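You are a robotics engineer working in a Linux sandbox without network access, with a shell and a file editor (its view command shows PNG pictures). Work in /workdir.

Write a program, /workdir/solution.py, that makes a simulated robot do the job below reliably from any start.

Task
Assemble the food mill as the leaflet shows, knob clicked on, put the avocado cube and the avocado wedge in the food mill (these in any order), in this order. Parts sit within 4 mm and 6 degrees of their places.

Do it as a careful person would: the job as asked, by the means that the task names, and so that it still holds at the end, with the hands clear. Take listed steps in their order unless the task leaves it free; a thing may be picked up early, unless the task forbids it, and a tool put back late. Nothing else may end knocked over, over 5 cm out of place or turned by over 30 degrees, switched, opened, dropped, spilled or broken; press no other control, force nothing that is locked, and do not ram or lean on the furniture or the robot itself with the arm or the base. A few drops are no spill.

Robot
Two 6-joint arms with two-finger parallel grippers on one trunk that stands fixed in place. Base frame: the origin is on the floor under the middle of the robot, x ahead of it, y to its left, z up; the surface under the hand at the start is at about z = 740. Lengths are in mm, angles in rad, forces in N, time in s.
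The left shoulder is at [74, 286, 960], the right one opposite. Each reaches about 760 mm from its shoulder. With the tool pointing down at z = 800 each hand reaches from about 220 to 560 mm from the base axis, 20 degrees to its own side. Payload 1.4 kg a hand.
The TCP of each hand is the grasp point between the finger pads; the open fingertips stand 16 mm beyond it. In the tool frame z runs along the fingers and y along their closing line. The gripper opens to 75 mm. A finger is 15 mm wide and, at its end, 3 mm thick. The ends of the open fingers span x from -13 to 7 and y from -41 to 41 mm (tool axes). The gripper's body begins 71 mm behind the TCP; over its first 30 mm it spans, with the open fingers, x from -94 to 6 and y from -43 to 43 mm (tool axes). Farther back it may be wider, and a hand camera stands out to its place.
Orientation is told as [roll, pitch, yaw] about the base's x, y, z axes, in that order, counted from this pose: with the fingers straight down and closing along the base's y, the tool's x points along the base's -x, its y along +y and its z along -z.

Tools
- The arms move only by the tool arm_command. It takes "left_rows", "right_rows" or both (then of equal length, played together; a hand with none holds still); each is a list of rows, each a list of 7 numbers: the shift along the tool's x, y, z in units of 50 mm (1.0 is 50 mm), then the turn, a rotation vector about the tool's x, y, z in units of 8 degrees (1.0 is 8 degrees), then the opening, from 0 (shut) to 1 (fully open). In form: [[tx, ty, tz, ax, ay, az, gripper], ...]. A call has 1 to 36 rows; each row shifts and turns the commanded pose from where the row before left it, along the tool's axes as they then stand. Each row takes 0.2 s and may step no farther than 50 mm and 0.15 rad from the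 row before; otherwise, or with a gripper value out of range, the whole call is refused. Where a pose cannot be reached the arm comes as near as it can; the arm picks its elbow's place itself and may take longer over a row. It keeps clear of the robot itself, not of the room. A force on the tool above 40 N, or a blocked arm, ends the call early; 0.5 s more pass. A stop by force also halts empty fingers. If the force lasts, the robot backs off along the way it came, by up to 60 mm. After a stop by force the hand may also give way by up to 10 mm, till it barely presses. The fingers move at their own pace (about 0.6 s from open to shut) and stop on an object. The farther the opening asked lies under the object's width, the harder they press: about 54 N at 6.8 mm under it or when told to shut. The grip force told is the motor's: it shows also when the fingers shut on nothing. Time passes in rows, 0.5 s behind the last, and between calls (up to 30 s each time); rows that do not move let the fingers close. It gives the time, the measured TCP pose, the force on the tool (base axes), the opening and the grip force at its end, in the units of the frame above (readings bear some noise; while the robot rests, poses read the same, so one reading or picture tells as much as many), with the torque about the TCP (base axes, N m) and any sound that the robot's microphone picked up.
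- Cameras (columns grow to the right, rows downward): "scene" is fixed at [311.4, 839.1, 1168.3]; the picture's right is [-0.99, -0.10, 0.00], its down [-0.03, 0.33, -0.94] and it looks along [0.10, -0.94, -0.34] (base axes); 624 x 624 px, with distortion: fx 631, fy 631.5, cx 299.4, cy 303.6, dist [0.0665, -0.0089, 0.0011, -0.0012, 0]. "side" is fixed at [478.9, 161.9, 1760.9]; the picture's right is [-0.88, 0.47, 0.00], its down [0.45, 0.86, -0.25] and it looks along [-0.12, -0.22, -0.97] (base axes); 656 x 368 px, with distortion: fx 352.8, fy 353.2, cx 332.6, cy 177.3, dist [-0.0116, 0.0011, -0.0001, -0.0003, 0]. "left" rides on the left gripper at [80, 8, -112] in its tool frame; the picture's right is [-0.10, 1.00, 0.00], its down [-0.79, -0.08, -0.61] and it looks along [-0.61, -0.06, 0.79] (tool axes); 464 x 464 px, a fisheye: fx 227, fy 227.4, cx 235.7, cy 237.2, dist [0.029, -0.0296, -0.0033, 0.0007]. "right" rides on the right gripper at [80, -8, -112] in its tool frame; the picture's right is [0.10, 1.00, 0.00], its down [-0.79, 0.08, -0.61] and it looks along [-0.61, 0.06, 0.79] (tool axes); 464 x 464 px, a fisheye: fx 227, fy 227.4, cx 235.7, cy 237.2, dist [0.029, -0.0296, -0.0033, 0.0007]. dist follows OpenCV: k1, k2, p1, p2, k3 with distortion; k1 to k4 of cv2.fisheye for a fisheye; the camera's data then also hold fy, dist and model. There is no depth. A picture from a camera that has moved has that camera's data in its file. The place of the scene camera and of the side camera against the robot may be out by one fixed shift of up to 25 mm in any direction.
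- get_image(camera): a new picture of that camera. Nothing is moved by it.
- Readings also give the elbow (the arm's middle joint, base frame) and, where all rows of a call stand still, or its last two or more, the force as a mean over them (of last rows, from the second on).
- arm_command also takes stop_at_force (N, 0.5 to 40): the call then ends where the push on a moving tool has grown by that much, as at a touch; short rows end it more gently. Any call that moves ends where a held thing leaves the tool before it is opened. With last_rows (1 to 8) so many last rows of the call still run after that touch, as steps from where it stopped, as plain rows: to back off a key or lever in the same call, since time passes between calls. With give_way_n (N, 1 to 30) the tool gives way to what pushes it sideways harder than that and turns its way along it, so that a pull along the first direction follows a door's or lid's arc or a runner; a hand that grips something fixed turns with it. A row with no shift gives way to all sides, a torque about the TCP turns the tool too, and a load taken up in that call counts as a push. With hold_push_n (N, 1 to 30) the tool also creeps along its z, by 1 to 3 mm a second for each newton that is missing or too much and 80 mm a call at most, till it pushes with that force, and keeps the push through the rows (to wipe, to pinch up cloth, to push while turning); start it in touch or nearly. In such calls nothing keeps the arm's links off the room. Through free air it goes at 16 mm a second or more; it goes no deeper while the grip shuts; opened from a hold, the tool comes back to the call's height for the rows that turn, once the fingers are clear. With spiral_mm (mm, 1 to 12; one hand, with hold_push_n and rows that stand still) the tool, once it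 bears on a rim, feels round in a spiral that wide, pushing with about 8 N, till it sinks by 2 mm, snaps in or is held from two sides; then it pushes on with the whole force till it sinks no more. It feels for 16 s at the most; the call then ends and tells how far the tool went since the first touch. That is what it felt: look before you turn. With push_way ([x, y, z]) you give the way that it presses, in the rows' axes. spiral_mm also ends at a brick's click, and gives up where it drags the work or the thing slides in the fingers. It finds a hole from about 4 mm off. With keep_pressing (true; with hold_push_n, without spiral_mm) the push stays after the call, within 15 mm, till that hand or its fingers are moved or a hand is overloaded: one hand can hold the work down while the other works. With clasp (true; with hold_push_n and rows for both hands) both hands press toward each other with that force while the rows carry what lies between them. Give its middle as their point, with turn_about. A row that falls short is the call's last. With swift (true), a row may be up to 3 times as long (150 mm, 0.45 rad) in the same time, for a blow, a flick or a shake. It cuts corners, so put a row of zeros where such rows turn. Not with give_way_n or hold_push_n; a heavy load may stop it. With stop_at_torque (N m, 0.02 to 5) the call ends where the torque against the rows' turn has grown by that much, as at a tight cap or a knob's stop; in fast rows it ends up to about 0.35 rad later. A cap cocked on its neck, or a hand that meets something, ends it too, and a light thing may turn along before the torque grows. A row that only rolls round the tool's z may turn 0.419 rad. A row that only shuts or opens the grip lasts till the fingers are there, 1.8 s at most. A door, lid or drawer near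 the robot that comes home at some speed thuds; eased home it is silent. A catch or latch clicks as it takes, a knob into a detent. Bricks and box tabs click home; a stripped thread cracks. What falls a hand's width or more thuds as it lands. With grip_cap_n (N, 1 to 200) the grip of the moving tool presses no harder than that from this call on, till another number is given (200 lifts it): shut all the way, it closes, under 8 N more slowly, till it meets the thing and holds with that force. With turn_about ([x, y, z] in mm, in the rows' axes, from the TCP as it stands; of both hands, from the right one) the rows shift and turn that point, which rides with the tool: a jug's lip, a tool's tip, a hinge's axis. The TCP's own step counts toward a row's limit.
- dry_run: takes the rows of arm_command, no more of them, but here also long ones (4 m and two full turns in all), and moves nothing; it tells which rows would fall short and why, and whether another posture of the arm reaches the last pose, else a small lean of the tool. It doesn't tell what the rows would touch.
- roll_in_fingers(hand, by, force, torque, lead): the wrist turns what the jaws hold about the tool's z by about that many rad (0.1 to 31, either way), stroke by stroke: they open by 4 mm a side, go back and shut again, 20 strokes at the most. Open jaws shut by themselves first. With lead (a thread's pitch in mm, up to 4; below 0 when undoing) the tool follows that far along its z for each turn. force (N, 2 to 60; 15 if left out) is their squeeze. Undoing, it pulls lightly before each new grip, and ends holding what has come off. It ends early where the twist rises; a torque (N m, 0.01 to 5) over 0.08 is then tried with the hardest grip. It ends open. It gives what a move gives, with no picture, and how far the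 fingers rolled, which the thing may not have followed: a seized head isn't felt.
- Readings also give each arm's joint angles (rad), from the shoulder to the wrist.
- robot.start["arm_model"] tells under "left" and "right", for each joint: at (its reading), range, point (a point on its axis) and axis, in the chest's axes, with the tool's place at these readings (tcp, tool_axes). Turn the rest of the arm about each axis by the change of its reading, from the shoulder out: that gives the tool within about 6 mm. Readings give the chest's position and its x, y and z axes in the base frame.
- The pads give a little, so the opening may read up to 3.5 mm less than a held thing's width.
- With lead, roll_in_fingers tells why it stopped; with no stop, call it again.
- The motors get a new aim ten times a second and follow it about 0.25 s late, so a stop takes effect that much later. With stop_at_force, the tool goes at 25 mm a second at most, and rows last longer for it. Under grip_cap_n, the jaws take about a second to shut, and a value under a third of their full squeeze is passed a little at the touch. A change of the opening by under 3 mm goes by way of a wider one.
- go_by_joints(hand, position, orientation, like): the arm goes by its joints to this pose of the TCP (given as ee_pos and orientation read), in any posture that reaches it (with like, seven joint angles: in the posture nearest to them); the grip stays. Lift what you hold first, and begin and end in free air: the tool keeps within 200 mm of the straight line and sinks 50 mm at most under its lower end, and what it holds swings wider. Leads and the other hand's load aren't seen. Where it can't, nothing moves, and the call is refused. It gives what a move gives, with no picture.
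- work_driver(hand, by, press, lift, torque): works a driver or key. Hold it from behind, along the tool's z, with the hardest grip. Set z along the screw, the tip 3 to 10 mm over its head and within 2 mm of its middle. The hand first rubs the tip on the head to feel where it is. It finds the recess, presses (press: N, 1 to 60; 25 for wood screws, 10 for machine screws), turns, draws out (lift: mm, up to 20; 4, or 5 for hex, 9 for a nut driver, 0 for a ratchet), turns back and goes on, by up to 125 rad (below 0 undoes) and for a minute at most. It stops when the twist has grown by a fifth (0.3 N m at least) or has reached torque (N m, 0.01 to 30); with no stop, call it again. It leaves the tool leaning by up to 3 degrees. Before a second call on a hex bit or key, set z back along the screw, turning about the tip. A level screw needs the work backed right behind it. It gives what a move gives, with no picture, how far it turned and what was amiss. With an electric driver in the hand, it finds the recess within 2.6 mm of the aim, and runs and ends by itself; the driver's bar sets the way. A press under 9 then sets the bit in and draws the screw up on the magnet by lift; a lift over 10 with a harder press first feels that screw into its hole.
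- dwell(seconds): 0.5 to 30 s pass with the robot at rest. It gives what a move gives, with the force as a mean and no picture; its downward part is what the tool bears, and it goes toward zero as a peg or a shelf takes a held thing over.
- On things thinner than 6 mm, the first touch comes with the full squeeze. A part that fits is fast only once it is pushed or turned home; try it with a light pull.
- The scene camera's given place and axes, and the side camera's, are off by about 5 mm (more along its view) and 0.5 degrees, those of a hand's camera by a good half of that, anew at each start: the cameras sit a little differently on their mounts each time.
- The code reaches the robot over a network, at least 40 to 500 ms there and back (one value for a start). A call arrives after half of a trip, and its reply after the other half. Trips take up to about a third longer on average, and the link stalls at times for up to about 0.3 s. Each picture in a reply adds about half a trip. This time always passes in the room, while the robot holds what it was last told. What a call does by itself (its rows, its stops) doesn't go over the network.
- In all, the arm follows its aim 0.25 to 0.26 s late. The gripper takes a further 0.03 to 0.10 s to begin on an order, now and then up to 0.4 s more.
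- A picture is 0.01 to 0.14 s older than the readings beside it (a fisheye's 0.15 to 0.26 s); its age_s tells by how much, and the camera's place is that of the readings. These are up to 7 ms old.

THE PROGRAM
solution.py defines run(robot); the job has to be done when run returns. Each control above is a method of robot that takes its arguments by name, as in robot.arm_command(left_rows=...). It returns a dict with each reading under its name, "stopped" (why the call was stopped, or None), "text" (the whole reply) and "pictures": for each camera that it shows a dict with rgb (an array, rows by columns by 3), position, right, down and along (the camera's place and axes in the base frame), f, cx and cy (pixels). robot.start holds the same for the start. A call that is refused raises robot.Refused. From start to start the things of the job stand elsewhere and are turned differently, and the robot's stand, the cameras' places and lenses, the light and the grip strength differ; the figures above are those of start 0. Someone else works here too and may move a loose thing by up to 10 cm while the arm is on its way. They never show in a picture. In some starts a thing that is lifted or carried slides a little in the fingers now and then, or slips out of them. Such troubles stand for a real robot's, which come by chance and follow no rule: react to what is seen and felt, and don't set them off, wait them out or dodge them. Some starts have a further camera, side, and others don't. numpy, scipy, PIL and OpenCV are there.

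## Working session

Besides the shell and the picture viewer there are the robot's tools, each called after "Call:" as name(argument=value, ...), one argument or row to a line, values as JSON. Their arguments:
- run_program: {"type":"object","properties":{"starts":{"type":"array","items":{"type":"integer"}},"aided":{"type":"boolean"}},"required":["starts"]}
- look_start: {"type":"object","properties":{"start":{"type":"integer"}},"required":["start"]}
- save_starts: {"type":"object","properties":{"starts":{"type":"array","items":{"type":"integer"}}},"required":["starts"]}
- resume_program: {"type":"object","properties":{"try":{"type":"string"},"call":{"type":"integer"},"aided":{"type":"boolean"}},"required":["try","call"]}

Start 0 reads:
t: 0.0
left_ee_pos: [265.7, 59.0, 979.3]
left_orientation: [-0.005, 0.002, -0.003]
left_wrist_force: [-0.6, 0.2, 0.1]
left_torque: [0.01, 0.03, -0.01]
left_width: 74.8
left_finger_force: 0.0
left_joint angles: [0.764, 0.286, 0.0, 1.501, 1.353, 1.566, 0.761]
left_elbow: [128.6, 236.0, 1214.9]
right_ee_pos: [324.6, -224.2, 978.7]
right_orientation: [0.005, -0.002, 0.0]
right_wrist_force: [0.0, 0.3, 0.4]
right_torque: [0.02, 0.0, -0.04]
right_width: 75.0
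right_finger_force: 0.1
right_joint angles: [0.239, 0.171, 0.0, 1.644, 1.325, 1.566, 0.239]
right_elbow: [123.4, -286.2, 1219.0]
chest position: [-0.1, -0.1, 959.9]
chest axes: [[1.0, 0.0, 0.0], [0.0, 1.0, 0.0], [0.0, 0.0, 1.0]]
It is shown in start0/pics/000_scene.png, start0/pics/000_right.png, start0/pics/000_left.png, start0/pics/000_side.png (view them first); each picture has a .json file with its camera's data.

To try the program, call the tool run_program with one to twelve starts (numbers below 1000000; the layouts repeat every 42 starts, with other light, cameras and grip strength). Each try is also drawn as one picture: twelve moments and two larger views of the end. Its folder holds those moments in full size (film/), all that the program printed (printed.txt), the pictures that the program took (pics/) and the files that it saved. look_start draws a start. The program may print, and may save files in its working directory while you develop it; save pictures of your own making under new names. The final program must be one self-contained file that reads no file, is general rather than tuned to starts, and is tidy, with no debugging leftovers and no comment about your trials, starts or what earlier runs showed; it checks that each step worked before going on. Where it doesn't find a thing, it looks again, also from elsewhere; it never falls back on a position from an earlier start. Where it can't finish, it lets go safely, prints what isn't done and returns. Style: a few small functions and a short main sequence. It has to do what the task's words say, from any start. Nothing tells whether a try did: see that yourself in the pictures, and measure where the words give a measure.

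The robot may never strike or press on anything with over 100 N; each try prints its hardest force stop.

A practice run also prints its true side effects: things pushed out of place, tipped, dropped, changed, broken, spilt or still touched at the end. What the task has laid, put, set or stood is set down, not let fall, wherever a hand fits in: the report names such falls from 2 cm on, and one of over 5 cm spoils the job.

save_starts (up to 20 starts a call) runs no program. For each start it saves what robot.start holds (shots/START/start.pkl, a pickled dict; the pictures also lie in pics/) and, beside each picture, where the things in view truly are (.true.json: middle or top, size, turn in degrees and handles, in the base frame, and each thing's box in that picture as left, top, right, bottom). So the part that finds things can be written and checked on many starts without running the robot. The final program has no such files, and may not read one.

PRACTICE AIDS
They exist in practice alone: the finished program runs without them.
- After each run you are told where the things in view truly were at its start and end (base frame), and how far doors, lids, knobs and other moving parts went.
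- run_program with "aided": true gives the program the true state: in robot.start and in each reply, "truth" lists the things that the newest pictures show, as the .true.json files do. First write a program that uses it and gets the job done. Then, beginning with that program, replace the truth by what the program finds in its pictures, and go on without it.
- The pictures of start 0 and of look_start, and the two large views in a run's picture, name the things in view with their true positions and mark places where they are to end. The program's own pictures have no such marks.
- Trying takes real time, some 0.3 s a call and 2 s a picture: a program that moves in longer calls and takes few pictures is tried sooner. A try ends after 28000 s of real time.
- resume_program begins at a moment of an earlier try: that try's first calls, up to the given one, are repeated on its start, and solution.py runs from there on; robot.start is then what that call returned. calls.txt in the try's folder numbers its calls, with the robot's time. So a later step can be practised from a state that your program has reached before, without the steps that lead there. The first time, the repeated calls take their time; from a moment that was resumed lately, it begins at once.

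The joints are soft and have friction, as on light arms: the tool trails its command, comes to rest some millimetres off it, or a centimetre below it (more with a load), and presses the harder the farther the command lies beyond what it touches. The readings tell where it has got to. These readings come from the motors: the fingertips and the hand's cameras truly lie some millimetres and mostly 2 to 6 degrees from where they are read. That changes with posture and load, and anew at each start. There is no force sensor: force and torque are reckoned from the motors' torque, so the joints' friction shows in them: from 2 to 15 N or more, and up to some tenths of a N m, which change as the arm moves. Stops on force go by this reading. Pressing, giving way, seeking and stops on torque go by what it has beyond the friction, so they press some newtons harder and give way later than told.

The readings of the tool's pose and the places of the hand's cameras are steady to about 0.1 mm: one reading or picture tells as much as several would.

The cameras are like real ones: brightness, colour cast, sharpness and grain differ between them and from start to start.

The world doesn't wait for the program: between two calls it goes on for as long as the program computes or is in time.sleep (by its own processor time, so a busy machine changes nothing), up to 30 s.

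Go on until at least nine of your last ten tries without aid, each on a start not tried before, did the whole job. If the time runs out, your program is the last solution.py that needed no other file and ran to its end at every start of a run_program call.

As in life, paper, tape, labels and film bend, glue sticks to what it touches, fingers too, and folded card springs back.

```bash
cd /workdir; ls -laR . | head -50; cat start0/pics/*.json; nproc; free -g; python3 -c "import cv2, scipy, numpy; print(cv2.__version__, scipy.__version__, numpy.__version__)"; pip list 2>/dev/null
```

```text
.:
total 16
drwxr-xr-x  4 agent agent 4096 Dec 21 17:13 .
drwxr-xr-x 22 root  root  4096 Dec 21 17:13 ..
drwxr-xr-x  2 agent agent 4096 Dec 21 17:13 pics
drwxr-xr-x  3 agent agent 4096 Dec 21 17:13 start0

./pics:
total 8
drwxr-xr-x 2 agent agent 4096 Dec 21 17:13 .
drwxr-xr-x 4 agent agent 4096 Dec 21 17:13 ..

./start0:
total 12
drwxr-xr-x 3 agent agent 4096 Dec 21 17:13 .
drwxr-xr-x 4 agent agent 4096 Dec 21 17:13 ..
drwxr-xr-x 2 agent agent 4096 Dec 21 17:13 pics

./start0/pics:
total 1532
drwxr-xr-x 2 agent agent   4096 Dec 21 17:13 .
drwxr-xr-x 3 agent agent   4096 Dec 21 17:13 ..
-rw-r--r-- 1 agent agent    271 Jan  1  1970 000_left.json
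-rw-r--r-- 1 agent agent 295318 Jan  1  1970 000_left.png
-rw-r--r-- 1 agent agent    271 Jan  1  1970 000_right.json
-rw-r--r-- 1 agent agent 314340 Jan  1  1970 000_right.png
-rw-r--r-- 1 agent agent    276 Jan  1  1970 000_scene.json
-rw-r--r-- 1 agent agent 540920 Jan  1  1970 000_scene.png
-rw-r--r-- 1 agent agent    273 Jan  1  1970 000_side.json
-rw-r--r-- 1 agent agent 382207 Jan  1  1970 000_side.png
{"position": [185.8, 67.4, 1091.3], "right": [0.1005, 0.9949, -0.006], "down": [0.7874, -0.0758, 0.6117], "along": [0.6082, -0.0662, -0.791], "f": 227.0, "cx": 235.7, "cy": 237.2, "fy": 227.4, "dist": [0.029, -0.0296, -0.0033, 0.0007], "model": "fisheye", "age_s": 0.229}{"position": [244.7, -232.0, 1089.4], "right": [-0.099, 0.9951, 0.0041], "down": [0.7859, 0.0756, 0.6137], "along": [0.6104, 0.064, -0.7895], "f": 227.0, "cx": 235.7, "cy": 237.2, "fy": 227.4, "dist": [0.029, -0.0296, -0.0033, 0.0007], "model": "fisheye", "age_s": 0.259}{"position": [311.4, 839.1, 1168.3], "right": [-0.9948, -0.1023, 0.0], "down": [-0.0344, 0.3345, -0.9418], "along": [0.0963, -0.9368, -0.3362], "f": 631.0, "cx": 299.4, "cy": 303.6, "fy": 631.5, "dist": [0.0665, -0.0089, 0.0011, -0.0012, 0], "model": "radial", "age_s": 0.099}{"position": [478.9, 161.9, 1760.9], "right": [-0.8848, 0.466, 0.0], "down": [0.451, 0.8562, -0.2521], "along": [-0.1175, -0.223, -0.9677], "f": 352.8, "cx": 332.6, "cy": 177.3, "fy": 353.2, "dist": [-0.0116, 0.0011, -0.0001, -0.0003, 0], "model": "radial", "age_s": 0.043}2
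               total        used        free      shared  buff/cache   available
Mem:               3           0           3           0           0           3
Swap:              0           0           0
4.12.0 1.16.1 2.3.5
```

View /workdir/start0/pics/000_scene.png

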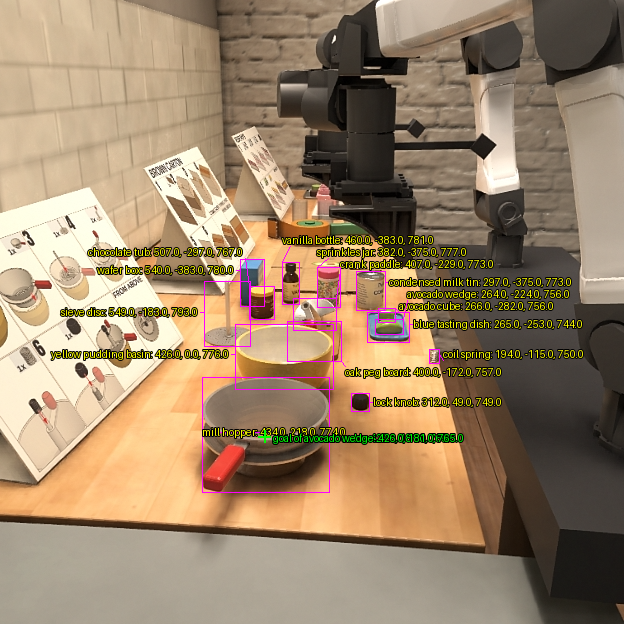

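View /workdir/start0/pics/000_right.png

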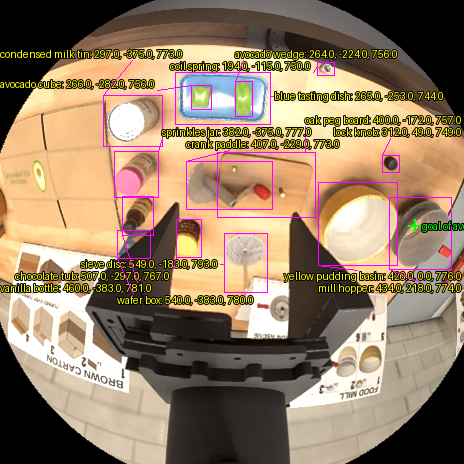

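View /workdir/start0/pics/000_left.png

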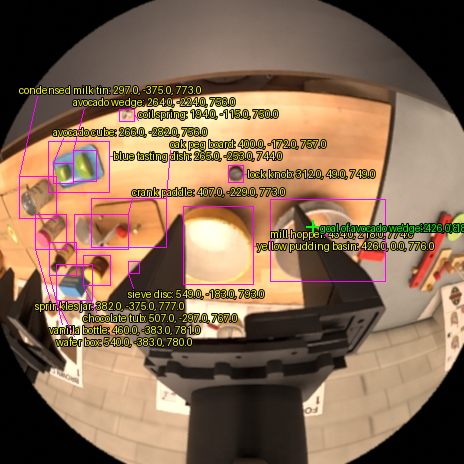

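View /workdir/start0/pics/000_side.png

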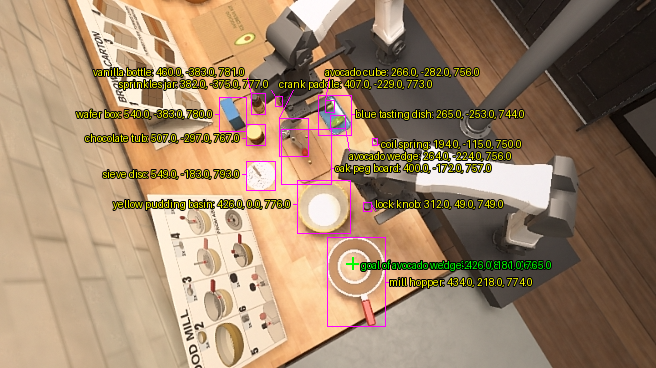

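Call:
save_starts(
  starts=[0,1,2,3,4,5,6,7,8,9,10,11,12,13,14,15,16,17,18,19],
)

```text
shots/0: start.pkl, pics/000_scene.true.json, pics/000_right.true.json, pics/000_left.true.json, pics/000_side.true.json
shots/1: start.pkl, pics/000_scene.true.json, pics/000_right.true.json, pics/000_left.true.json, pics/000_side.true.json
shots/2: start.pkl, pics/000_scene.true.json, pics/000_right.true.json, pics/000_left.true.json, pics/000_side.true.json
shots/3: start.pkl, pics/000_scene.true.json, pics/000_right.true.json, pics/000_left.true.json, pics/000_side.true.json
shots/4: start.pkl, pics/000_scene.true.json, pics/000_right.true.json, pics/000_left.true.json, pics/000_side.true.json
shots/5: start.pkl, pics/000_scene.true.json, pics/000_right.true.json, pics/000_left.true.json, pics/000_side.true.json
shots/6: start.pkl, pics/000_scene.true.json, pics/000_right.true.json, pics/000_left.true.json, pics/000_side.true.json
shots/7: start.pkl, pics/000_scene.true.json, pics/000_right.true.json, pics/000_left.true.json, pics/000_side.true.json
shots/8: start.pkl, pics/000_scene.true.json, pics/000_right.true.json, pics/000_left.true.json, pics/000_side.true.json
shots/9: start.pkl, pics/000_scene.true.json, pics/000_right.true.json, pics/000_left.true.json, pics/000_side.true.json
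shots/10: start.pkl, pics/000_scene.true.json, pics/000_right.true.json, pics/000_left.true.json, pics/000_side.true.json
shots/11: start.pkl, pics/000_scene.true.json, pics/000_right.true.json, pics/000_left.true.json, pics/000_side.true.json
shots/12: start.pkl, pics/000_scene.true.json, pics/000_right.true.json, pics/000_left.true.json, pics/000_side.true.json
shots/13: start.pkl, pics/000_scene.true.json, pics/000_right.true.json, pics/000_left.true.json, pics/000_side.true.json
shots/14: start.pkl, pics/000_scene.true.json, pics/000_right.true.json, pics/000_left.true.json, pics/000_side.true.json
shots/15: start.pkl, pics/000_scene.true.json, pics/000_right.true.json, pics/000_left.true.json, pics/000_side.true.json
shots/16: start.pkl, pics/000_scene.true.json, pics/000_right.true.json, pics/000_left.true.json, pics/000_side.true.json
shots/17: start.pkl, pics/000_scene.true.json, pics/000_right.true.json, pics/000_left.true.json, pics/000_side.true.json
shots/18: start.pkl, pics/000_scene.true.json, pics/000_right.true.json, pics/000_left.true.json, pics/000_side.true.json
shots/19: start.pkl, pics/000_scene.true.json, pics/000_right.true.json, pics/000_left.true.json, pics/000_side.true.json
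```

```bash
cd /workdir; ls shots/0/pics; for f in shots/0/pics/*.true.json; do echo $f; python3 -c "
import json,sys
d=json.load(open('$f'))
print(type(d))
for x in (d if isinstance(d,list) else d.items()): print(x)
"; done; python3 -c "
import pickle
d=pickle.load(open('shots/0/start.pkl','rb'))
for k,v in d.items():
    if k!='pictures': print(k,v)
for k,v in d['pictures'].items(): print(k,{a:(b if a!='rgb' else b.shape) for a,b in v.items()})
"
```

```text
000_left.json
000_left.png
000_left.true.json
000_right.json
000_right.png
000_right.true.json
000_scene.json
000_scene.png
000_scene.true.json
000_side.json
000_side.png
000_side.true.json
shots/0/pics/000_left.true.json
<class 'dict'>
('time_s', 0.0)
('things', [{'name': 'yellow pudding basin', 'centre': [426.0, 0.0, 776.0], 'size': [144.0, 144.0, 72.0], 'yaw': -91.0, 'tilt': 0, 'foot_top_z': [740.0, 812.0], 'box': [183, 206, 253, 284]}, {'name': 'mill hopper', 'centre': [434.0, 218.0, 774.0], 'size': [228.0, 152.0, 68.0], 'yaw': 78.0, 'tilt': 0, 'foot_top_z': [740.0, 808.0], 'box': [270, 199, 385, 281]}, {'name': 'sieve disc', 'centre': [549.0, -183.0, 793.0], 'size': [89.0, 89.0, 106.0], 'yaw': 20.0, 'tilt': 0, 'foot_top_z': [740.0, 846.0], 'box': [128, 261, 139, 273]}, {'name': 'crank paddle', 'centre': [407.0, -229.0, 773.0], 'size': [100.0, 83.0, 97.0], 'yaw': 118.0, 'tilt': 50, 'foot_top_z': [692.0, 853.0], 'box': [74, 214, 128, 249]}, {'name': 'coil spring', 'centre': [194.0, -115.0, 750.0], 'size': [15.0, 15.0, 20.0], 'yaw': -92.0, 'tilt': 0, 'foot_top_z': [740.0, 760.0], 'box': [119, 109, 134, 121]}, {'name': 'lock knob', 'centre': [312.0, 49.0, 749.0], 'size': [24.0, 24.0, 18.0], 'yaw': 48.0, 'tilt': 0, 'foot_top_z': [740.0, 758.0], 'box': [228, 165, 243, 182]}, {'name': 'avocado cube', 'centre': [266.0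, -282.0, 756.0], 'size': [25.0, 30.0, 24.0], 'yaw': 87.0, 'tilt': 0, 'foot_top_z': [744.0, 768.0], 'box': [53, 163, 73, 183]}, {'name': 'food mill', 'top': [426.0, 181.0, 765.0], 'size': [92.0, 92.0], 'yaw': -12.0}, {'name': 'avocado wedge', 'centre': [264.0, -224.0, 756.0], 'size': [25.0, 50.0, 24.0], 'yaw': 99.0, 'tilt': 0, 'foot_top_z': [744.0, 768.0], 'box': [73, 150, 96, 181]}, {'name': 'blue tasting dish', 'centre': [265.0, -253.0, 744.0], 'size': [126.0, 70.0, 9.0], 'yaw': 93.0, 'tilt': 0, 'foot_top_z': [740.0, 749.0], 'box': [48, 141, 109, 192]}, {'name': 'oak peg board', 'centre': [400.0, -172.0, 757.0], 'size': [150.0, 100.0, 34.0], 'yaw': -90.0, 'tilt': 0, 'foot_top_z': [740.0, 774.0], 'box': [91, 198, 166, 247]}, {'name': 'condensed milk tin', 'centre': [297.0, -375.0, 773.0], 'size': [54.0, 54.0, 66.0], 'yaw': -90.0, 'tilt': 0, 'foot_top_z': [740.0, 806.0], 'box': [19, 176, 56, 218]}, {'name': 'sprinkles jar', 'centre': [382.0, -375.0, 777.0], 'size': [44.0, 44.0, 75.0], 'yaw': -90.0, 'tilt': 0, 'foot_top_z': [740.0, 815.0], 'box': [35, 214, 66, 249]}, {'name': 'chocolate tub', 'centre': [507.0, -297.0, 767.0], 'size': [47.0, 47.0, 54.0], 'yaw': -90.0, 'tilt': 0, 'foot_top_z': [740.0, 794.0], 'box': [83, 255, 110, 285]}, {'name': 'vanilla bottle', 'centre': [460.0, -383.0, 781.0], 'size': [34.0, 34.0, 82.0], 'yaw': -90.0, 'tilt': 0, 'foot_top_z': [740.0, 822.0], 'box': [49, 242, 76, 275]}, {'name': 'wafer box', 'centre': [540.0, -383.0, 780.0], 'size': [70.0, 36.0, 80.0], 'yaw': -90.0, 'tilt': 0, 'foot_top_z': [740.0, 820.0], 'box': [56, 264, 92, 300]}])
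shots/0/pics/000_right.true.json
<class 'dict'>
('time_s', 0.0)
('things', [{'name': 'yellow pudding basin', 'centre': [426.0, 0.0, 776.0], 'size': [144.0, 144.0, 72.0], 'yaw': -91.0, 'tilt': 0, 'foot_top_z': [740.0, 812.0], 'box': [318, 182, 397, 265]}, {'name': 'mill hopper', 'centre': [434.0, 218.0, 774.0], 'size': [228.0, 152.0, 68.0], 'yaw': 78.0, 'tilt': 0, 'foot_top_z': [740.0, 808.0], 'box': [389, 197, 451, 269]}, {'name': 'sieve disc', 'centre': [549.0, -183.0, 793.0], 'size': [89.0, 89.0, 106.0], 'yaw': 20.0, 'tilt': 0, 'foot_top_z': [740.0, 846.0], 'box': [224, 233, 267, 292]}, {'name': 'crank paddle', 'centre': [407.0, -229.0, 773.0], 'size': [100.0, 83.0, 97.0], 'yaw': 118.0, 'tilt': 50, 'foot_top_z': [692.0, 853.0], 'box': [186, 161, 272, 209]}, {'name': 'coil spring', 'centre': [194.0, -115.0, 750.0], 'size': [15.0, 15.0, 20.0], 'yaw': -92.0, 'tilt': 0, 'foot_top_z': [740.0, 760.0], 'box': [317, 62, 334, 75]}, {'name': 'lock knob', 'centre': [312.0, 49.0, 749.0], 'size': [24.0, 24.0, 18.0], 'yaw': 48.0, 'tilt': 0, 'foot_top_z': [740.0, 758.0], 'box': [382, 155, 399, 172]}, {'name': 'avocado cube', 'centre': [266.0, -282.0, 756.0], 'size': [25.0, 30.0, 24.0], 'yaw': 87.0, 'tilt': 0, 'foot_top_z': [744.0, 768.0], 'box': [191, 85, 211, 109]}, {'name': 'food mill', 'top': [426.0, 181.0, 765.0], 'size': [92.0, 92.0], 'yaw': -12.0}, {'name': 'avocado wedge', 'centre': [264.0, -224.0, 756.0], 'size': [25.0, 50.0, 24.0], 'yaw': 99.0, 'tilt': 0, 'foot_top_z': [744.0, 768.0], 'box': [235, 81, 252, 116]}, {'name': 'blue tasting dish', 'centre': [265.0, -253.0, 744.0], 'size': [126.0, 70.0, 9.0], 'yaw': 93.0, 'tilt': 0, 'foot_top_z': [740.0, 749.0], 'box': [175, 72, 270, 124]}, {'name': 'oak peg board', 'centre': [400.0, -172.0, 757.0], 'size': [150.0, 100.0, 34.0], 'yaw':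 -90.0, 'tilt': 0, 'foot_top_z': [740.0, 774.0], 'box': [217, 152, 315, 217]}, {'name': 'condensed milk tin', 'centre': [297.0, -375.0, 773.0], 'size': [54.0, 54.0, 66.0], 'yaw': -90.0, 'tilt': 0, 'foot_top_z': [740.0, 806.0], 'box': [103, 95, 162, 146]}, {'name': 'sprinkles jar', 'centre': [382.0, -375.0, 777.0], 'size': [44.0, 44.0, 75.0], 'yaw': -90.0, 'tilt': 0, 'foot_top_z': [740.0, 815.0], 'box': [114, 151, 158, 197]}, {'name': 'chocolate tub', 'centre': [507.0, -297.0, 767.0], 'size': [47.0, 47.0, 54.0], 'yaw': -90.0, 'tilt': 0, 'foot_top_z': [740.0, 794.0], 'box': [176, 219, 201, 257]}, {'name': 'vanilla bottle', 'centre': [460.0, -383.0, 781.0], 'size': [34.0, 34.0, 82.0], 'yaw': -90.0, 'tilt': 0, 'foot_top_z': [740.0, 822.0], 'box': [122, 196, 153, 235]}, {'name': 'wafer box', 'centre': [540.0, -383.0, 780.0], 'size': [70.0, 36.0, 80.0], 'yaw': -90.0, 'tilt': 0, 'foot_top_z': [740.0, 820.0], 'box': [117, 230, 150, 258]}])
shots/0/pics/000_scene.true.json
<class 'dict'>
('time_s', 0.0)
('things', [{'name': 'yellow pudding basin', 'centre': [426.0, 0.0, 776.0], 'size': [144.0, 144.0, 72.0], 'yaw': -91.0, 'tilt': 0, 'foot_top_z': [740.0, 812.0], 'box': [235, 324, 333, 389]}, {'name': 'mill hopper', 'centre': [434.0, 218.0, 774.0], 'size': [228.0, 152.0, 68.0], 'yaw': 78.0, 'tilt': 0, 'foot_top_z': [740.0, 808.0], 'box': [202, 377, 329, 492]}, {'name': 'sieve disc', 'centre': [549.0, -183.0, 793.0], 'size': [89.0, 89.0, 106.0], 'yaw': 20.0, 'tilt': 0, 'foot_top_z': [740.0, 846.0], 'box': [204, 281, 250, 346]}, {'name': 'crank paddle', 'centre': [407.0, -229.0, 773.0], 'size': [100.0, 83.0, 97.0], 'yaw': 118.0, 'tilt': 50, 'foot_top_z': [692.0, 853.0], 'box': [293, 298, 336, 330]}, {'name': 'coil spring', 'centre': [194.0, -115.0, 750.0], 'size': [15.0, 15.0, 20.0],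 'yaw': -92.0, 'tilt': 0, 'foot_top_z': [740.0, 760.0], 'box': [429, 349, 439, 363]}, {'name': 'lock knob', 'centre': [312.0, 49.0, 749.0], 'size': [24.0, 24.0, 18.0], 'yaw': 48.0, 'tilt': 0, 'foot_top_z': [740.0, 758.0], 'box': [351, 393, 369, 411]}, {'name': 'avocado cube', 'centre': [266.0, -282.0, 756.0], 'size': [25.0, 30.0, 24.0], 'yaw': 87.0, 'tilt': 0, 'foot_top_z': [744.0, 768.0], 'box': [378, 308, 395, 322]}, {'name': 'food mill', 'top': [426.0, 181.0, 765.0], 'size': [92.0, 92.0], 'yaw': -12.0}, {'name': 'avocado wedge', 'centre': [264.0, -224.0, 756.0], 'size': [25.0, 50.0, 24.0], 'yaw': 99.0, 'tilt': 0, 'foot_top_z': [744.0, 768.0], 'box': [375, 319, 403, 334]}, {'name': 'blue tasting dish', 'centre': [265.0, -253.0, 744.0], 'size': [126.0, 70.0, 9.0], 'yaw': 93.0, 'tilt': 0, 'foot_top_z': [740.0, 749.0], 'box': [367, 312, 409, 342]}, {'name': 'oak peg board', 'centre': [400.0, -172.0, 757.0], 'size': [150.0, 100.0, 34.0], 'yaw': -90.0, 'tilt': 0, 'foot_top_z': [740.0, 774.0], 'box': [287, 321, 341, 361]}, {'name': 'condensed milk tin', 'centre': [297.0, -375.0, 773.0], 'size': [54.0, 54.0, 66.0], 'yaw': -90.0, 'tilt': 0, 'foot_top_z': [740.0, 806.0], 'box': [356, 271, 385, 310]}, {'name': 'sprinkles jar', 'centre': [382.0, -375.0, 777.0], 'size': [44.0, 44.0, 75.0], 'yaw': -90.0, 'tilt': 0, 'foot_top_z': [740.0, 815.0], 'box': [317, 267, 340, 307]}, {'name': 'chocolate tub', 'centre': [507.0, -297.0, 767.0], 'size': [47.0, 47.0, 54.0], 'yaw': -90.0, 'tilt': 0, 'foot_top_z': [740.0, 794.0], 'box': [249, 286, 274, 319]}, {'name': 'vanilla bottle', 'centre': [460.0, -383.0, 781.0], 'size': [34.0, 34.0, 82.0], 'yaw': -90.0, 'tilt': 0, 'foot_top_z': [740.0, 822.0], 'box': [282, 262, 299, 304]}, {'name': 'wafer box', 'centre': [540.0, -383.0, 780.0], 'size': [70.0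, 36.0, 80.0], 'yaw': -90.0, 'tilt': 0, 'foot_top_z': [740.0, 820.0], 'box': [240, 259, 264, 306]}])
shots/0/pics/000_side.true.json
<class 'dict'>
('time_s', 0.0)
('things', [{'name': 'yellow pudding basin', 'centre': [426.0, 0.0, 776.0], 'size': [144.0, 144.0, 72.0], 'yaw': -91.0, 'tilt': 0, 'foot_top_z': [740.0, 812.0], 'box': [297, 180, 350, 233]}, {'name': 'mill hopper', 'centre': [434.0, 218.0, 774.0], 'size': [228.0, 152.0, 68.0], 'yaw': 78.0, 'tilt': 0, 'foot_top_z': [740.0, 808.0], 'box': [327, 237, 385, 326]}, {'name': 'sieve disc', 'centre': [549.0, -183.0, 793.0], 'size': [89.0, 89.0, 106.0], 'yaw': 20.0, 'tilt': 0, 'foot_top_z': [740.0, 846.0], 'box': [246, 161, 275, 190]}, {'name': 'crank paddle', 'centre': [407.0, -229.0, 773.0], 'size': [100.0, 83.0, 97.0], 'yaw': 118.0, 'tilt': 50, 'foot_top_z': [692.0, 853.0], 'box': [279, 118, 308, 156]}, {'name': 'coil spring', 'centre': [194.0, -115.0, 750.0], 'size': [15.0, 15.0, 20.0], 'yaw': -92.0, 'tilt': 0, 'foot_top_z': [740.0, 760.0], 'box': [372, 138, 377, 145]}, {'name': 'lock knob', 'centre': [312.0, 49.0, 749.0], 'size': [24.0, 24.0, 18.0], 'yaw': 48.0, 'tilt': 0, 'foot_top_z': [740.0, 758.0], 'box': [363, 202, 371, 211]}, {'name': 'avocado cube', 'centre': [266.0, -282.0, 756.0], 'size': [25.0, 30.0, 24.0], 'yaw': 87.0, 'tilt': 0, 'foot_top_z': [744.0, 768.0], 'box': [325, 100, 334, 112]}, {'name': 'food mill', 'top': [426.0, 181.0, 765.0], 'size': [92.0, 92.0], 'yaw': -12.0}, {'name': 'avocado wedge', 'centre': [264.0, -224.0, 756.0], 'size': [25.0, 50.0, 24.0], 'yaw': 99.0, 'tilt': 0, 'foot_top_z': [744.0, 768.0], 'box': [330, 115, 345, 128]}, {'name': 'blue tasting dish', 'centre': [265.0, -253.0, 744.0], 'size': [126.0, 70.0, 9.0], 'yaw': 93.0, 'tilt': 0, 'foot_top_z': [740.0, 749.0], 'box': [318, 95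, 351, 135]}, {'name': 'oak peg board', 'centre': [400.0, -172.0, 757.0], 'size': [150.0, 100.0, 34.0], 'yaw': -90.0, 'tilt': 0, 'foot_top_z': [740.0, 774.0], 'box': [281, 129, 331, 184]}, {'name': 'condensed milk tin', 'centre': [297.0, -375.0, 773.0], 'size': [54.0, 54.0, 66.0], 'yaw': -90.0, 'tilt': 0, 'foot_top_z': [740.0, 806.0]}, {'name': 'sprinkles jar', 'centre': [382.0, -375.0, 777.0], 'size': [44.0, 44.0, 75.0], 'yaw': -90.0, 'tilt': 0, 'foot_top_z': [740.0, 815.0], 'box': [275, 96, 282, 106]}, {'name': 'chocolate tub', 'centre': [507.0, -297.0, 767.0], 'size': [47.0, 47.0, 54.0], 'yaw': -90.0, 'tilt': 0, 'foot_top_z': [740.0, 794.0], 'box': [246, 124, 265, 145]}, {'name': 'vanilla bottle', 'centre': [460.0, -383.0, 781.0], 'size': [34.0, 34.0, 82.0], 'yaw': -90.0, 'tilt': 0, 'foot_top_z': [740.0, 822.0], 'box': [251, 93, 265, 114]}, {'name': 'wafer box', 'centre': [540.0, -383.0, 780.0], 'size': [70.0, 36.0, 80.0], 'yaw': -90.0, 'tilt': 0, 'foot_top_z': [740.0, 820.0], 'box': [219, 97, 246, 131]}])
stopped None
text t: 0.0
left_ee_pos: [265.7, 59.0, 979.3]
left_orientation: [-0.005, 0.002, -0.003]
left_wrist_force: [-0.6, 0.2, 0.1]
left_torque: [0.01, 0.03, -0.01]
left_width: 74.8
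left_finger_force: 0.0
left_joint angles: [0.764, 0.286, 0.0, 1.501, 1.353, 1.566, 0.761]
left_elbow: [128.6, 236.0, 1214.9]
right_ee_pos: [324.6, -224.2, 978.7]
right_orientation: [0.005, -0.002, 0.0]
right_wrist_force: [0.0, 0.3, 0.4]
right_torque: [0.02, 0.0, -0.04]
right_width: 75.0
right_finger_force: 0.1
right_joint angles: [0.239, 0.171, 0.0, 1.644, 1.325, 1.566, 0.239]
right_elbow: [123.4, -286.2, 1219.0]
chest position: [-0.1, -0.1, 959.9]
chest axes: [[1.0, 0.0, 0.0], [0.0, 1.0, 0.0], [0.0, 0.0, 1.0]]
t 0.0
left_ee_pos [265.7, 59.0, 979.3]
left_orientation [-0.005, 0.002, -0.003]
left_wrist_force [-0.6, 0.2, 0.1]
left_torque [0.01, 0.03, -0.01]
left_width 74.8
left_finger_force 0.0
left_joint angles [0.764, 0.286, 0.0, 1.501, 1.353, 1.566, 0.761]
left_elbow [128.6, 236.0, 1214.9]
right_ee_pos [324.6, -224.2, 978.7]
right_orientation [0.005, -0.002, 0.0]
right_wrist_force [0.0, 0.3, 0.4]
right_torque [0.02, 0.0, -0.04]
right_width 75.0
right_finger_force 0.1
right_joint angles [0.239, 0.171, 0.0, 1.644, 1.325, 1.566, 0.239]
right_elbow [123.4, -286.2, 1219.0]
chest position [-0.1, -0.1, 959.9]
chest axes [[1.0, 0.0, 0.0], [0.0, 1.0, 0.0], [0.0, 0.0, 1.0]]
arm_model {'left': {'at': [0.76515, 0.28588, 0.0, 1.50081, 1.35246, 1.56521, 0.76079], 'range': [[-2.58309, 3.01942], [-1.53589, 2.05949], [0.0, 0.0], [0.03491, 3.05433], [-1.53589, 1.53589], [0.03491, 3.10669], [-2.05949, 2.05949]], 'point': [[60.0, 300.0, -40.9], [74.4, 286.1, 0.0], [74.4, 286.1, 0.0], [128.1, 234.6, 253.3], [310.0, 59.9, 259.4], [338.6, 32.5, 185.5], [310.1, 59.6, 150.1]], 'axis': [[0.0, 0.0, -1.0], [0.6926, 0.7213, 0.0], [0.0, 0.0, 0.0], [0.6926, 0.7213, 0.0], [0.6926, 0.7213, 0.0], [0.7213, -0.6926, 0.0023], [0.0022, 0.0055, 1.0]], 'slides': [False, False, False, False, False, False, False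], 'tcp': [265.8, 59.1, 19.2], 'tool_axes': [[-1.0, 0.0042, 0.0022], [0.0042, 1.0, -0.0055], [-0.0022, -0.0055, -1.0]]}, 'right': {'at': [0.23894, 0.17139, 0.0, 1.6434, 1.3247, 1.56626, 0.23876], 'range': [[-2.58309, 3.01942], [-1.53589, 2.05949], [0.0, 0.0], [0.03491, 3.05433], [-1.53589, 1.53589], [0.03491, 3.10669], [-2.05949, 2.05949]], 'point': [[60.0, -300.0, -40.9], [79.4, -295.2, 0.0], [79.4, -295.2, 0.0], [123.2, -284.6, 260.1], [368.3, -224.9, 259.2], [406.8, -215.5, 185.2], [368.4, -224.7, 149.9]], 'axis': [[0.0, 0.0, 1.0], [-0.2367, 0.9716, 0.0], [0.0, 0.0, 0.0], [-0.2367, 0.9716, 0.0], [-0.2367, 0.9716, 0.0], [-0.9716, -0.2367, -0.002], [0.0009, 0.0048, -1.0]], 'slides': [False, False, False, False, False, False, False], 'tcp': [324.6, -224.1, 18.8], 'tool_axes': [[-1.0, -0.0002, -0.0009], [-0.0002, 1.0, 0.0048], [0.0009, 0.0048, -1.0]]}}
scene {'position': array([ 311.4,  839.1, 1168.3]), 'right': array([-0.9948, -0.1023,  0.    ]), 'down': array([-0.0344,  0.3345, -0.9418]), 'along': array([ 0.0963, -0.9368, -0.3362]), 'f': 631.0, 'cx': 299.4, 'cy': 303.6, 'fy': 631.5, 'dist': array([ 0.0665, -0.0089,  0.0011, -0.0012,  0.    ]), 'model': 'radial', 'age_s': 0.099, 'rgb': (624, 624, 3)}
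right {'position': array([ 244.7, -232. , 1089.4]), 'right': array([-0.099 ,  0.9951,  0.0041]), 'down': array([0.7859, 0.0756, 0.6137]), 'along': array([ 0.6104,  0.064 , -0.7895]), 'f': 227.0, 'cx': 235.7, 'cy': 237.2, 'fy': 227.4, 'dist': array([ 0.029 , -0.0296, -0.0033,  0.0007]), 'model': 'fisheye', 'age_s': 0.259, 'rgb': (464, 464, 3)}
left {'position': array([ 185.8,   67.4, 1091.3]), 'right': array([ 0.1005,  0.9949, -0.006 ]), 'down': array([ 0.7874, -0.0758,  0.6117]), 'along': array([ 0.6082, -0.0662, -0.791 ]), 'f': 227.0, 'cx': 235.7, 'cy': 237.2, 'fy': 227.4, 'dist': array([ 0.029 , -0.0296, -0.0033,  0.0007]), 'model': 'fisheye', 'age_s': 0.229, 'rgb': (464, 464, 3)}
side {'position': array([ 478.9,  161.9, 1760.9]), 'right': array([-0.8848,  0.466 ,  0.    ]), 'down': array([ 0.451 ,  0.8562, -0.2521]), 'along': array([-0.1175, -0.223 , -0.9677]), 'f': 352.8, 'cx': 332.6, 'cy': 177.3, 'fy': 353.2, 'dist': array([-0.0116,  0.0011, -0.0001, -0.0003,  0.    ]), 'model': 'radial', 'age_s': 0.043, 'rgb': (368, 656, 3)}
```

Call:
save_starts(
  starts=[20,21,22,23,24,25,26,27,28,29,30,31,32,33,34,35,36,37,38,39],
)

```text
shots/20: start.pkl, pics/000_scene.true.json, pics/000_right.true.json, pics/000_left.true.json, pics/000_side.true.json
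shots/21: start.pkl, pics/000_scene.true.json, pics/000_right.true.json, pics/000_left.true.json, pics/000_side.true.json
shots/22: start.pkl, pics/000_scene.true.json, pics/000_right.true.json, pics/000_left.true.json, pics/000_side.true.json
shots/23: start.pkl, pics/000_scene.true.json, pics/000_right.true.json, pics/000_left.true.json, pics/000_side.true.json
shots/24: start.pkl, pics/000_scene.true.json, pics/000_right.true.json, pics/000_left.true.json, pics/000_side.true.json
shots/25: start.pkl, pics/000_scene.true.json, pics/000_right.true.json, pics/000_left.true.json, pics/000_side.true.json
shots/26: start.pkl, pics/000_scene.true.json, pics/000_right.true.json, pics/000_left.true.json, pics/000_side.true.json
shots/27: start.pkl, pics/000_scene.true.json, pics/000_right.true.json, pics/000_left.true.json, pics/000_side.true.json
shots/28: start.pkl, pics/000_scene.true.json, pics/000_right.true.json, pics/000_left.true.json, pics/000_side.true.json
shots/29: start.pkl, pics/000_scene.true.json, pics/000_right.true.json, pics/000_left.true.json, pics/000_side.true.json
shots/30: start.pkl, pics/000_scene.true.json, pics/000_right.true.json, pics/000_left.true.json, pics/000_side.true.json
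shots/31: start.pkl, pics/000_scene.true.json, pics/000_right.true.json, pics/000_left.true.json, pics/000_side.true.json
shots/32: start.pkl, pics/000_scene.true.json, pics/000_right.true.json, pics/000_left.true.json, pics/000_side.true.json
shots/33: start.pkl, pics/000_scene.true.json, pics/000_right.true.json, pics/000_left.true.json, pics/000_side.true.json
shots/34: start.pkl, pics/000_scene.true.json, pics/000_right.true.json, pics/000_left.true.json, pics/000_side.true.json
shots/35: start.pkl, pics/000_scene.true.json, pics/000_right.true.json, pics/000_left.true.json, pics/000_side.true.json
shots/36: start.pkl, pics/000_scene.true.json, pics/000_right.true.json, pics/000_left.true.json, pics/000_side.true.json
shots/37: start.pkl, pics/000_scene.true.json, pics/000_right.true.json, pics/000_left.true.json, pics/000_side.true.json
shots/38: start.pkl, pics/000_scene.true.json, pics/000_right.true.json, pics/000_left.true.json, pics/000_side.true.json
shots/39: start.pkl, pics/000_scene.true.json, pics/000_right.true.json, pics/000_left.true.json, pics/000_side.true.json
```

```bash
cd /workdir; mkdir -p v; python3 -c "
import cv2, numpy as np, os
for k in range(0,3):
  ims=[]
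  for s in range(k*6,k*6+6):
    ims.append(cv2.imread(f'shots/{s}/pics/000_scene.png'))
  print([i.shape for i in ims])
  ims=[cv2.resize(i,(624,624)) for i in ims]
  cv2.imwrite(f'v/m{k}.png',np.vstack([np.hstack(ims[:3]),np.hstack(ims[3:])]))
for s in range(40): print(s,sorted(f for f in os.listdir(f'shots/{s}/pics') if f.endswith('png')))
"
```

```text
[(624, 624, 3), (624, 624, 3), (624, 624, 3), (624, 624, 3), (624, 624, 3), (624, 624, 3)]
[(624, 624, 3), (624, 624, 3), (624, 624, 3), (624, 624, 3), (624, 624, 3), (624, 624, 3)]
[(624, 624, 3), (624, 624, 3), (624, 624, 3), (624, 624, 3), (624, 624, 3), (624, 624, 3)]
0 ['000_left.png', '000_right.png', '000_scene.png', '000_side.png']
1 ['000_left.png', '000_right.png', '000_scene.png', '000_side.png']
2 ['000_left.png', '000_right.png', '000_scene.png', '000_side.png']
3 ['000_left.png', '000_right.png', '000_scene.png', '000_side.png']
4 ['000_left.png', '000_right.png', '000_scene.png', '000_side.png']
5 ['000_left.png', '000_right.png', '000_scene.png', '000_side.png']
6 ['000_left.png', '000_right.png', '000_scene.png', '000_side.png']
7 ['000_left.png', '000_right.png', '000_scene.png', '000_side.png']
8 ['000_left.png', '000_right.png', '000_scene.png', '000_side.png']
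9 ['000_left.png', '000_right.png', '000_scene.png', '000_side.png']
10 ['000_left.png', '000_right.png', '000_scene.png', '000_side.png']
11 ['000_left.png', '000_right.png', '000_scene.png', '000_side.png']
12 ['000_left.png', '000_right.png', '000_scene.png', '000_side.png']
13 ['000_left.png', '000_right.png', '000_scene.png', '000_side.png']
14 ['000_left.png', '000_right.png', '000_scene.png', '000_side.png']
15 ['000_left.png', '000_right.png', '000_scene.png', '000_side.png']
16 ['000_left.png', '000_right.png', '000_scene.png', '000_side.png']
17 ['000_left.png', '000_right.png', '000_scene.png', '000_side.png']
18 ['000_left.png', '000_right.png', '000_scene.png', '000_side.png']
19 ['000_left.png', '000_right.png', '000_scene.png', '000_side.png']
20 ['000_left.png', '000_right.png', '000_scene.png', '000_side.png']
21 ['000_left.png', '000_right.png', '000_scene.png', '000_side.png']
22 ['000_left.png', '000_right.png', '000_scene.png', '000_side.png']
23 ['000_left.png', '000_right.png', '000_scene.png', '000_side.png']
24 ['000_left.png', '000_right.png', '000_scene.png', '000_side.png']
25 ['000_left.png', '000_right.png', '000_scene.png', '000_side.png']
26 ['000_left.png', '000_right.png', '000_scene.png', '000_side.png']
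27 ['000_left.png', '000_right.png', '000_scene.png', '000_side.png']
28 ['000_left.png', '000_right.png', '000_scene.png', '000_side.png']
29 ['000_left.png', '000_right.png', '000_scene.png', '000_side.png']
30 ['000_left.png', '000_right.png', '000_scene.png', '000_side.png']
31 ['000_left.png', '000_right.png', '000_scene.png', '000_side.png']
32 ['000_left.png', '000_right.png', '000_scene.png', '000_side.png']
33 ['000_left.png', '000_right.png', '000_scene.png', '000_side.png']
34 ['000_left.png', '000_right.png', '000_scene.png', '000_side.png']
35 ['000_left.png', '000_right.png', '000_scene.png', '000_side.png']
36 ['000_left.png', '000_right.png', '000_scene.png', '000_side.png']
37 ['000_left.png', '000_right.png', '000_scene.png', '000_side.png']
38 ['000_left.png', '000_right.png', '000_scene.png', '000_side.png']
39 ['000_left.png', '000_right.png', '000_scene.png', '000_side.png']
```

View /workdir/v/m0.png

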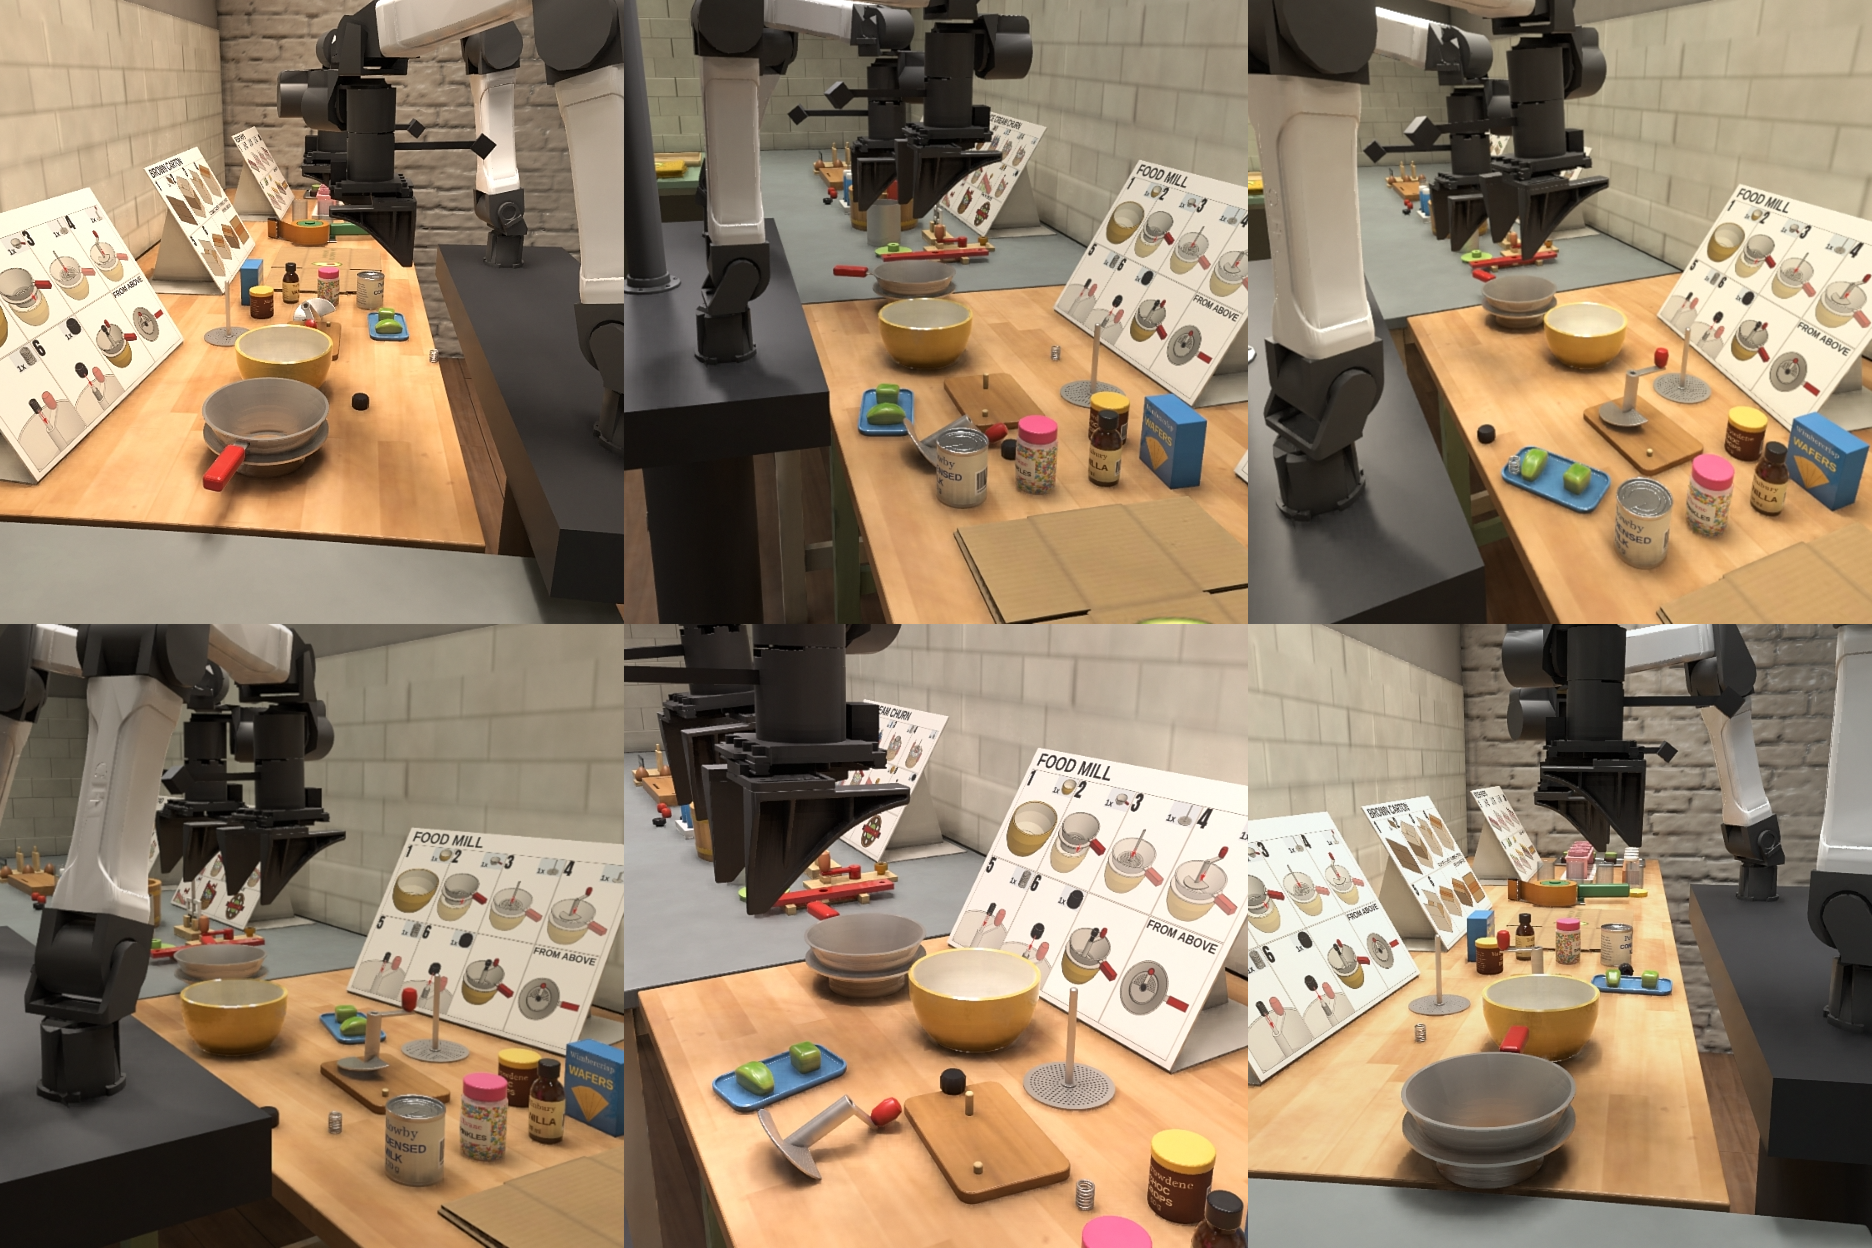

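Call:
save_starts(
  starts=[40,41,42,43,44,45,84,85],
)

```text
shots/40: start.pkl, pics/000_scene.true.json, pics/000_right.true.json, pics/000_left.true.json, pics/000_side.true.json
shots/41: start.pkl, pics/000_scene.true.json, pics/000_right.true.json, pics/000_left.true.json, pics/000_side.true.json
shots/42: start.pkl, pics/000_scene.true.json, pics/000_right.true.json, pics/000_left.true.json, pics/000_side.true.json
shots/43: start.pkl, pics/000_scene.true.json, pics/000_right.true.json, pics/000_left.true.json, pics/000_side.true.json
shots/44: start.pkl, pics/000_scene.true.json, pics/000_right.true.json, pics/000_left.true.json, pics/000_side.true.json
shots/45: start.pkl, pics/000_scene.true.json, pics/000_right.true.json, pics/000_left.true.json, pics/000_side.true.json
shots/84: start.pkl, pics/000_scene.true.json, pics/000_right.true.json, pics/000_left.true.json, pics/000_side.true.json
shots/85: start.pkl, pics/000_scene.true.json, pics/000_right.true.json, pics/000_left.true.json, pics/000_side.true.json
```

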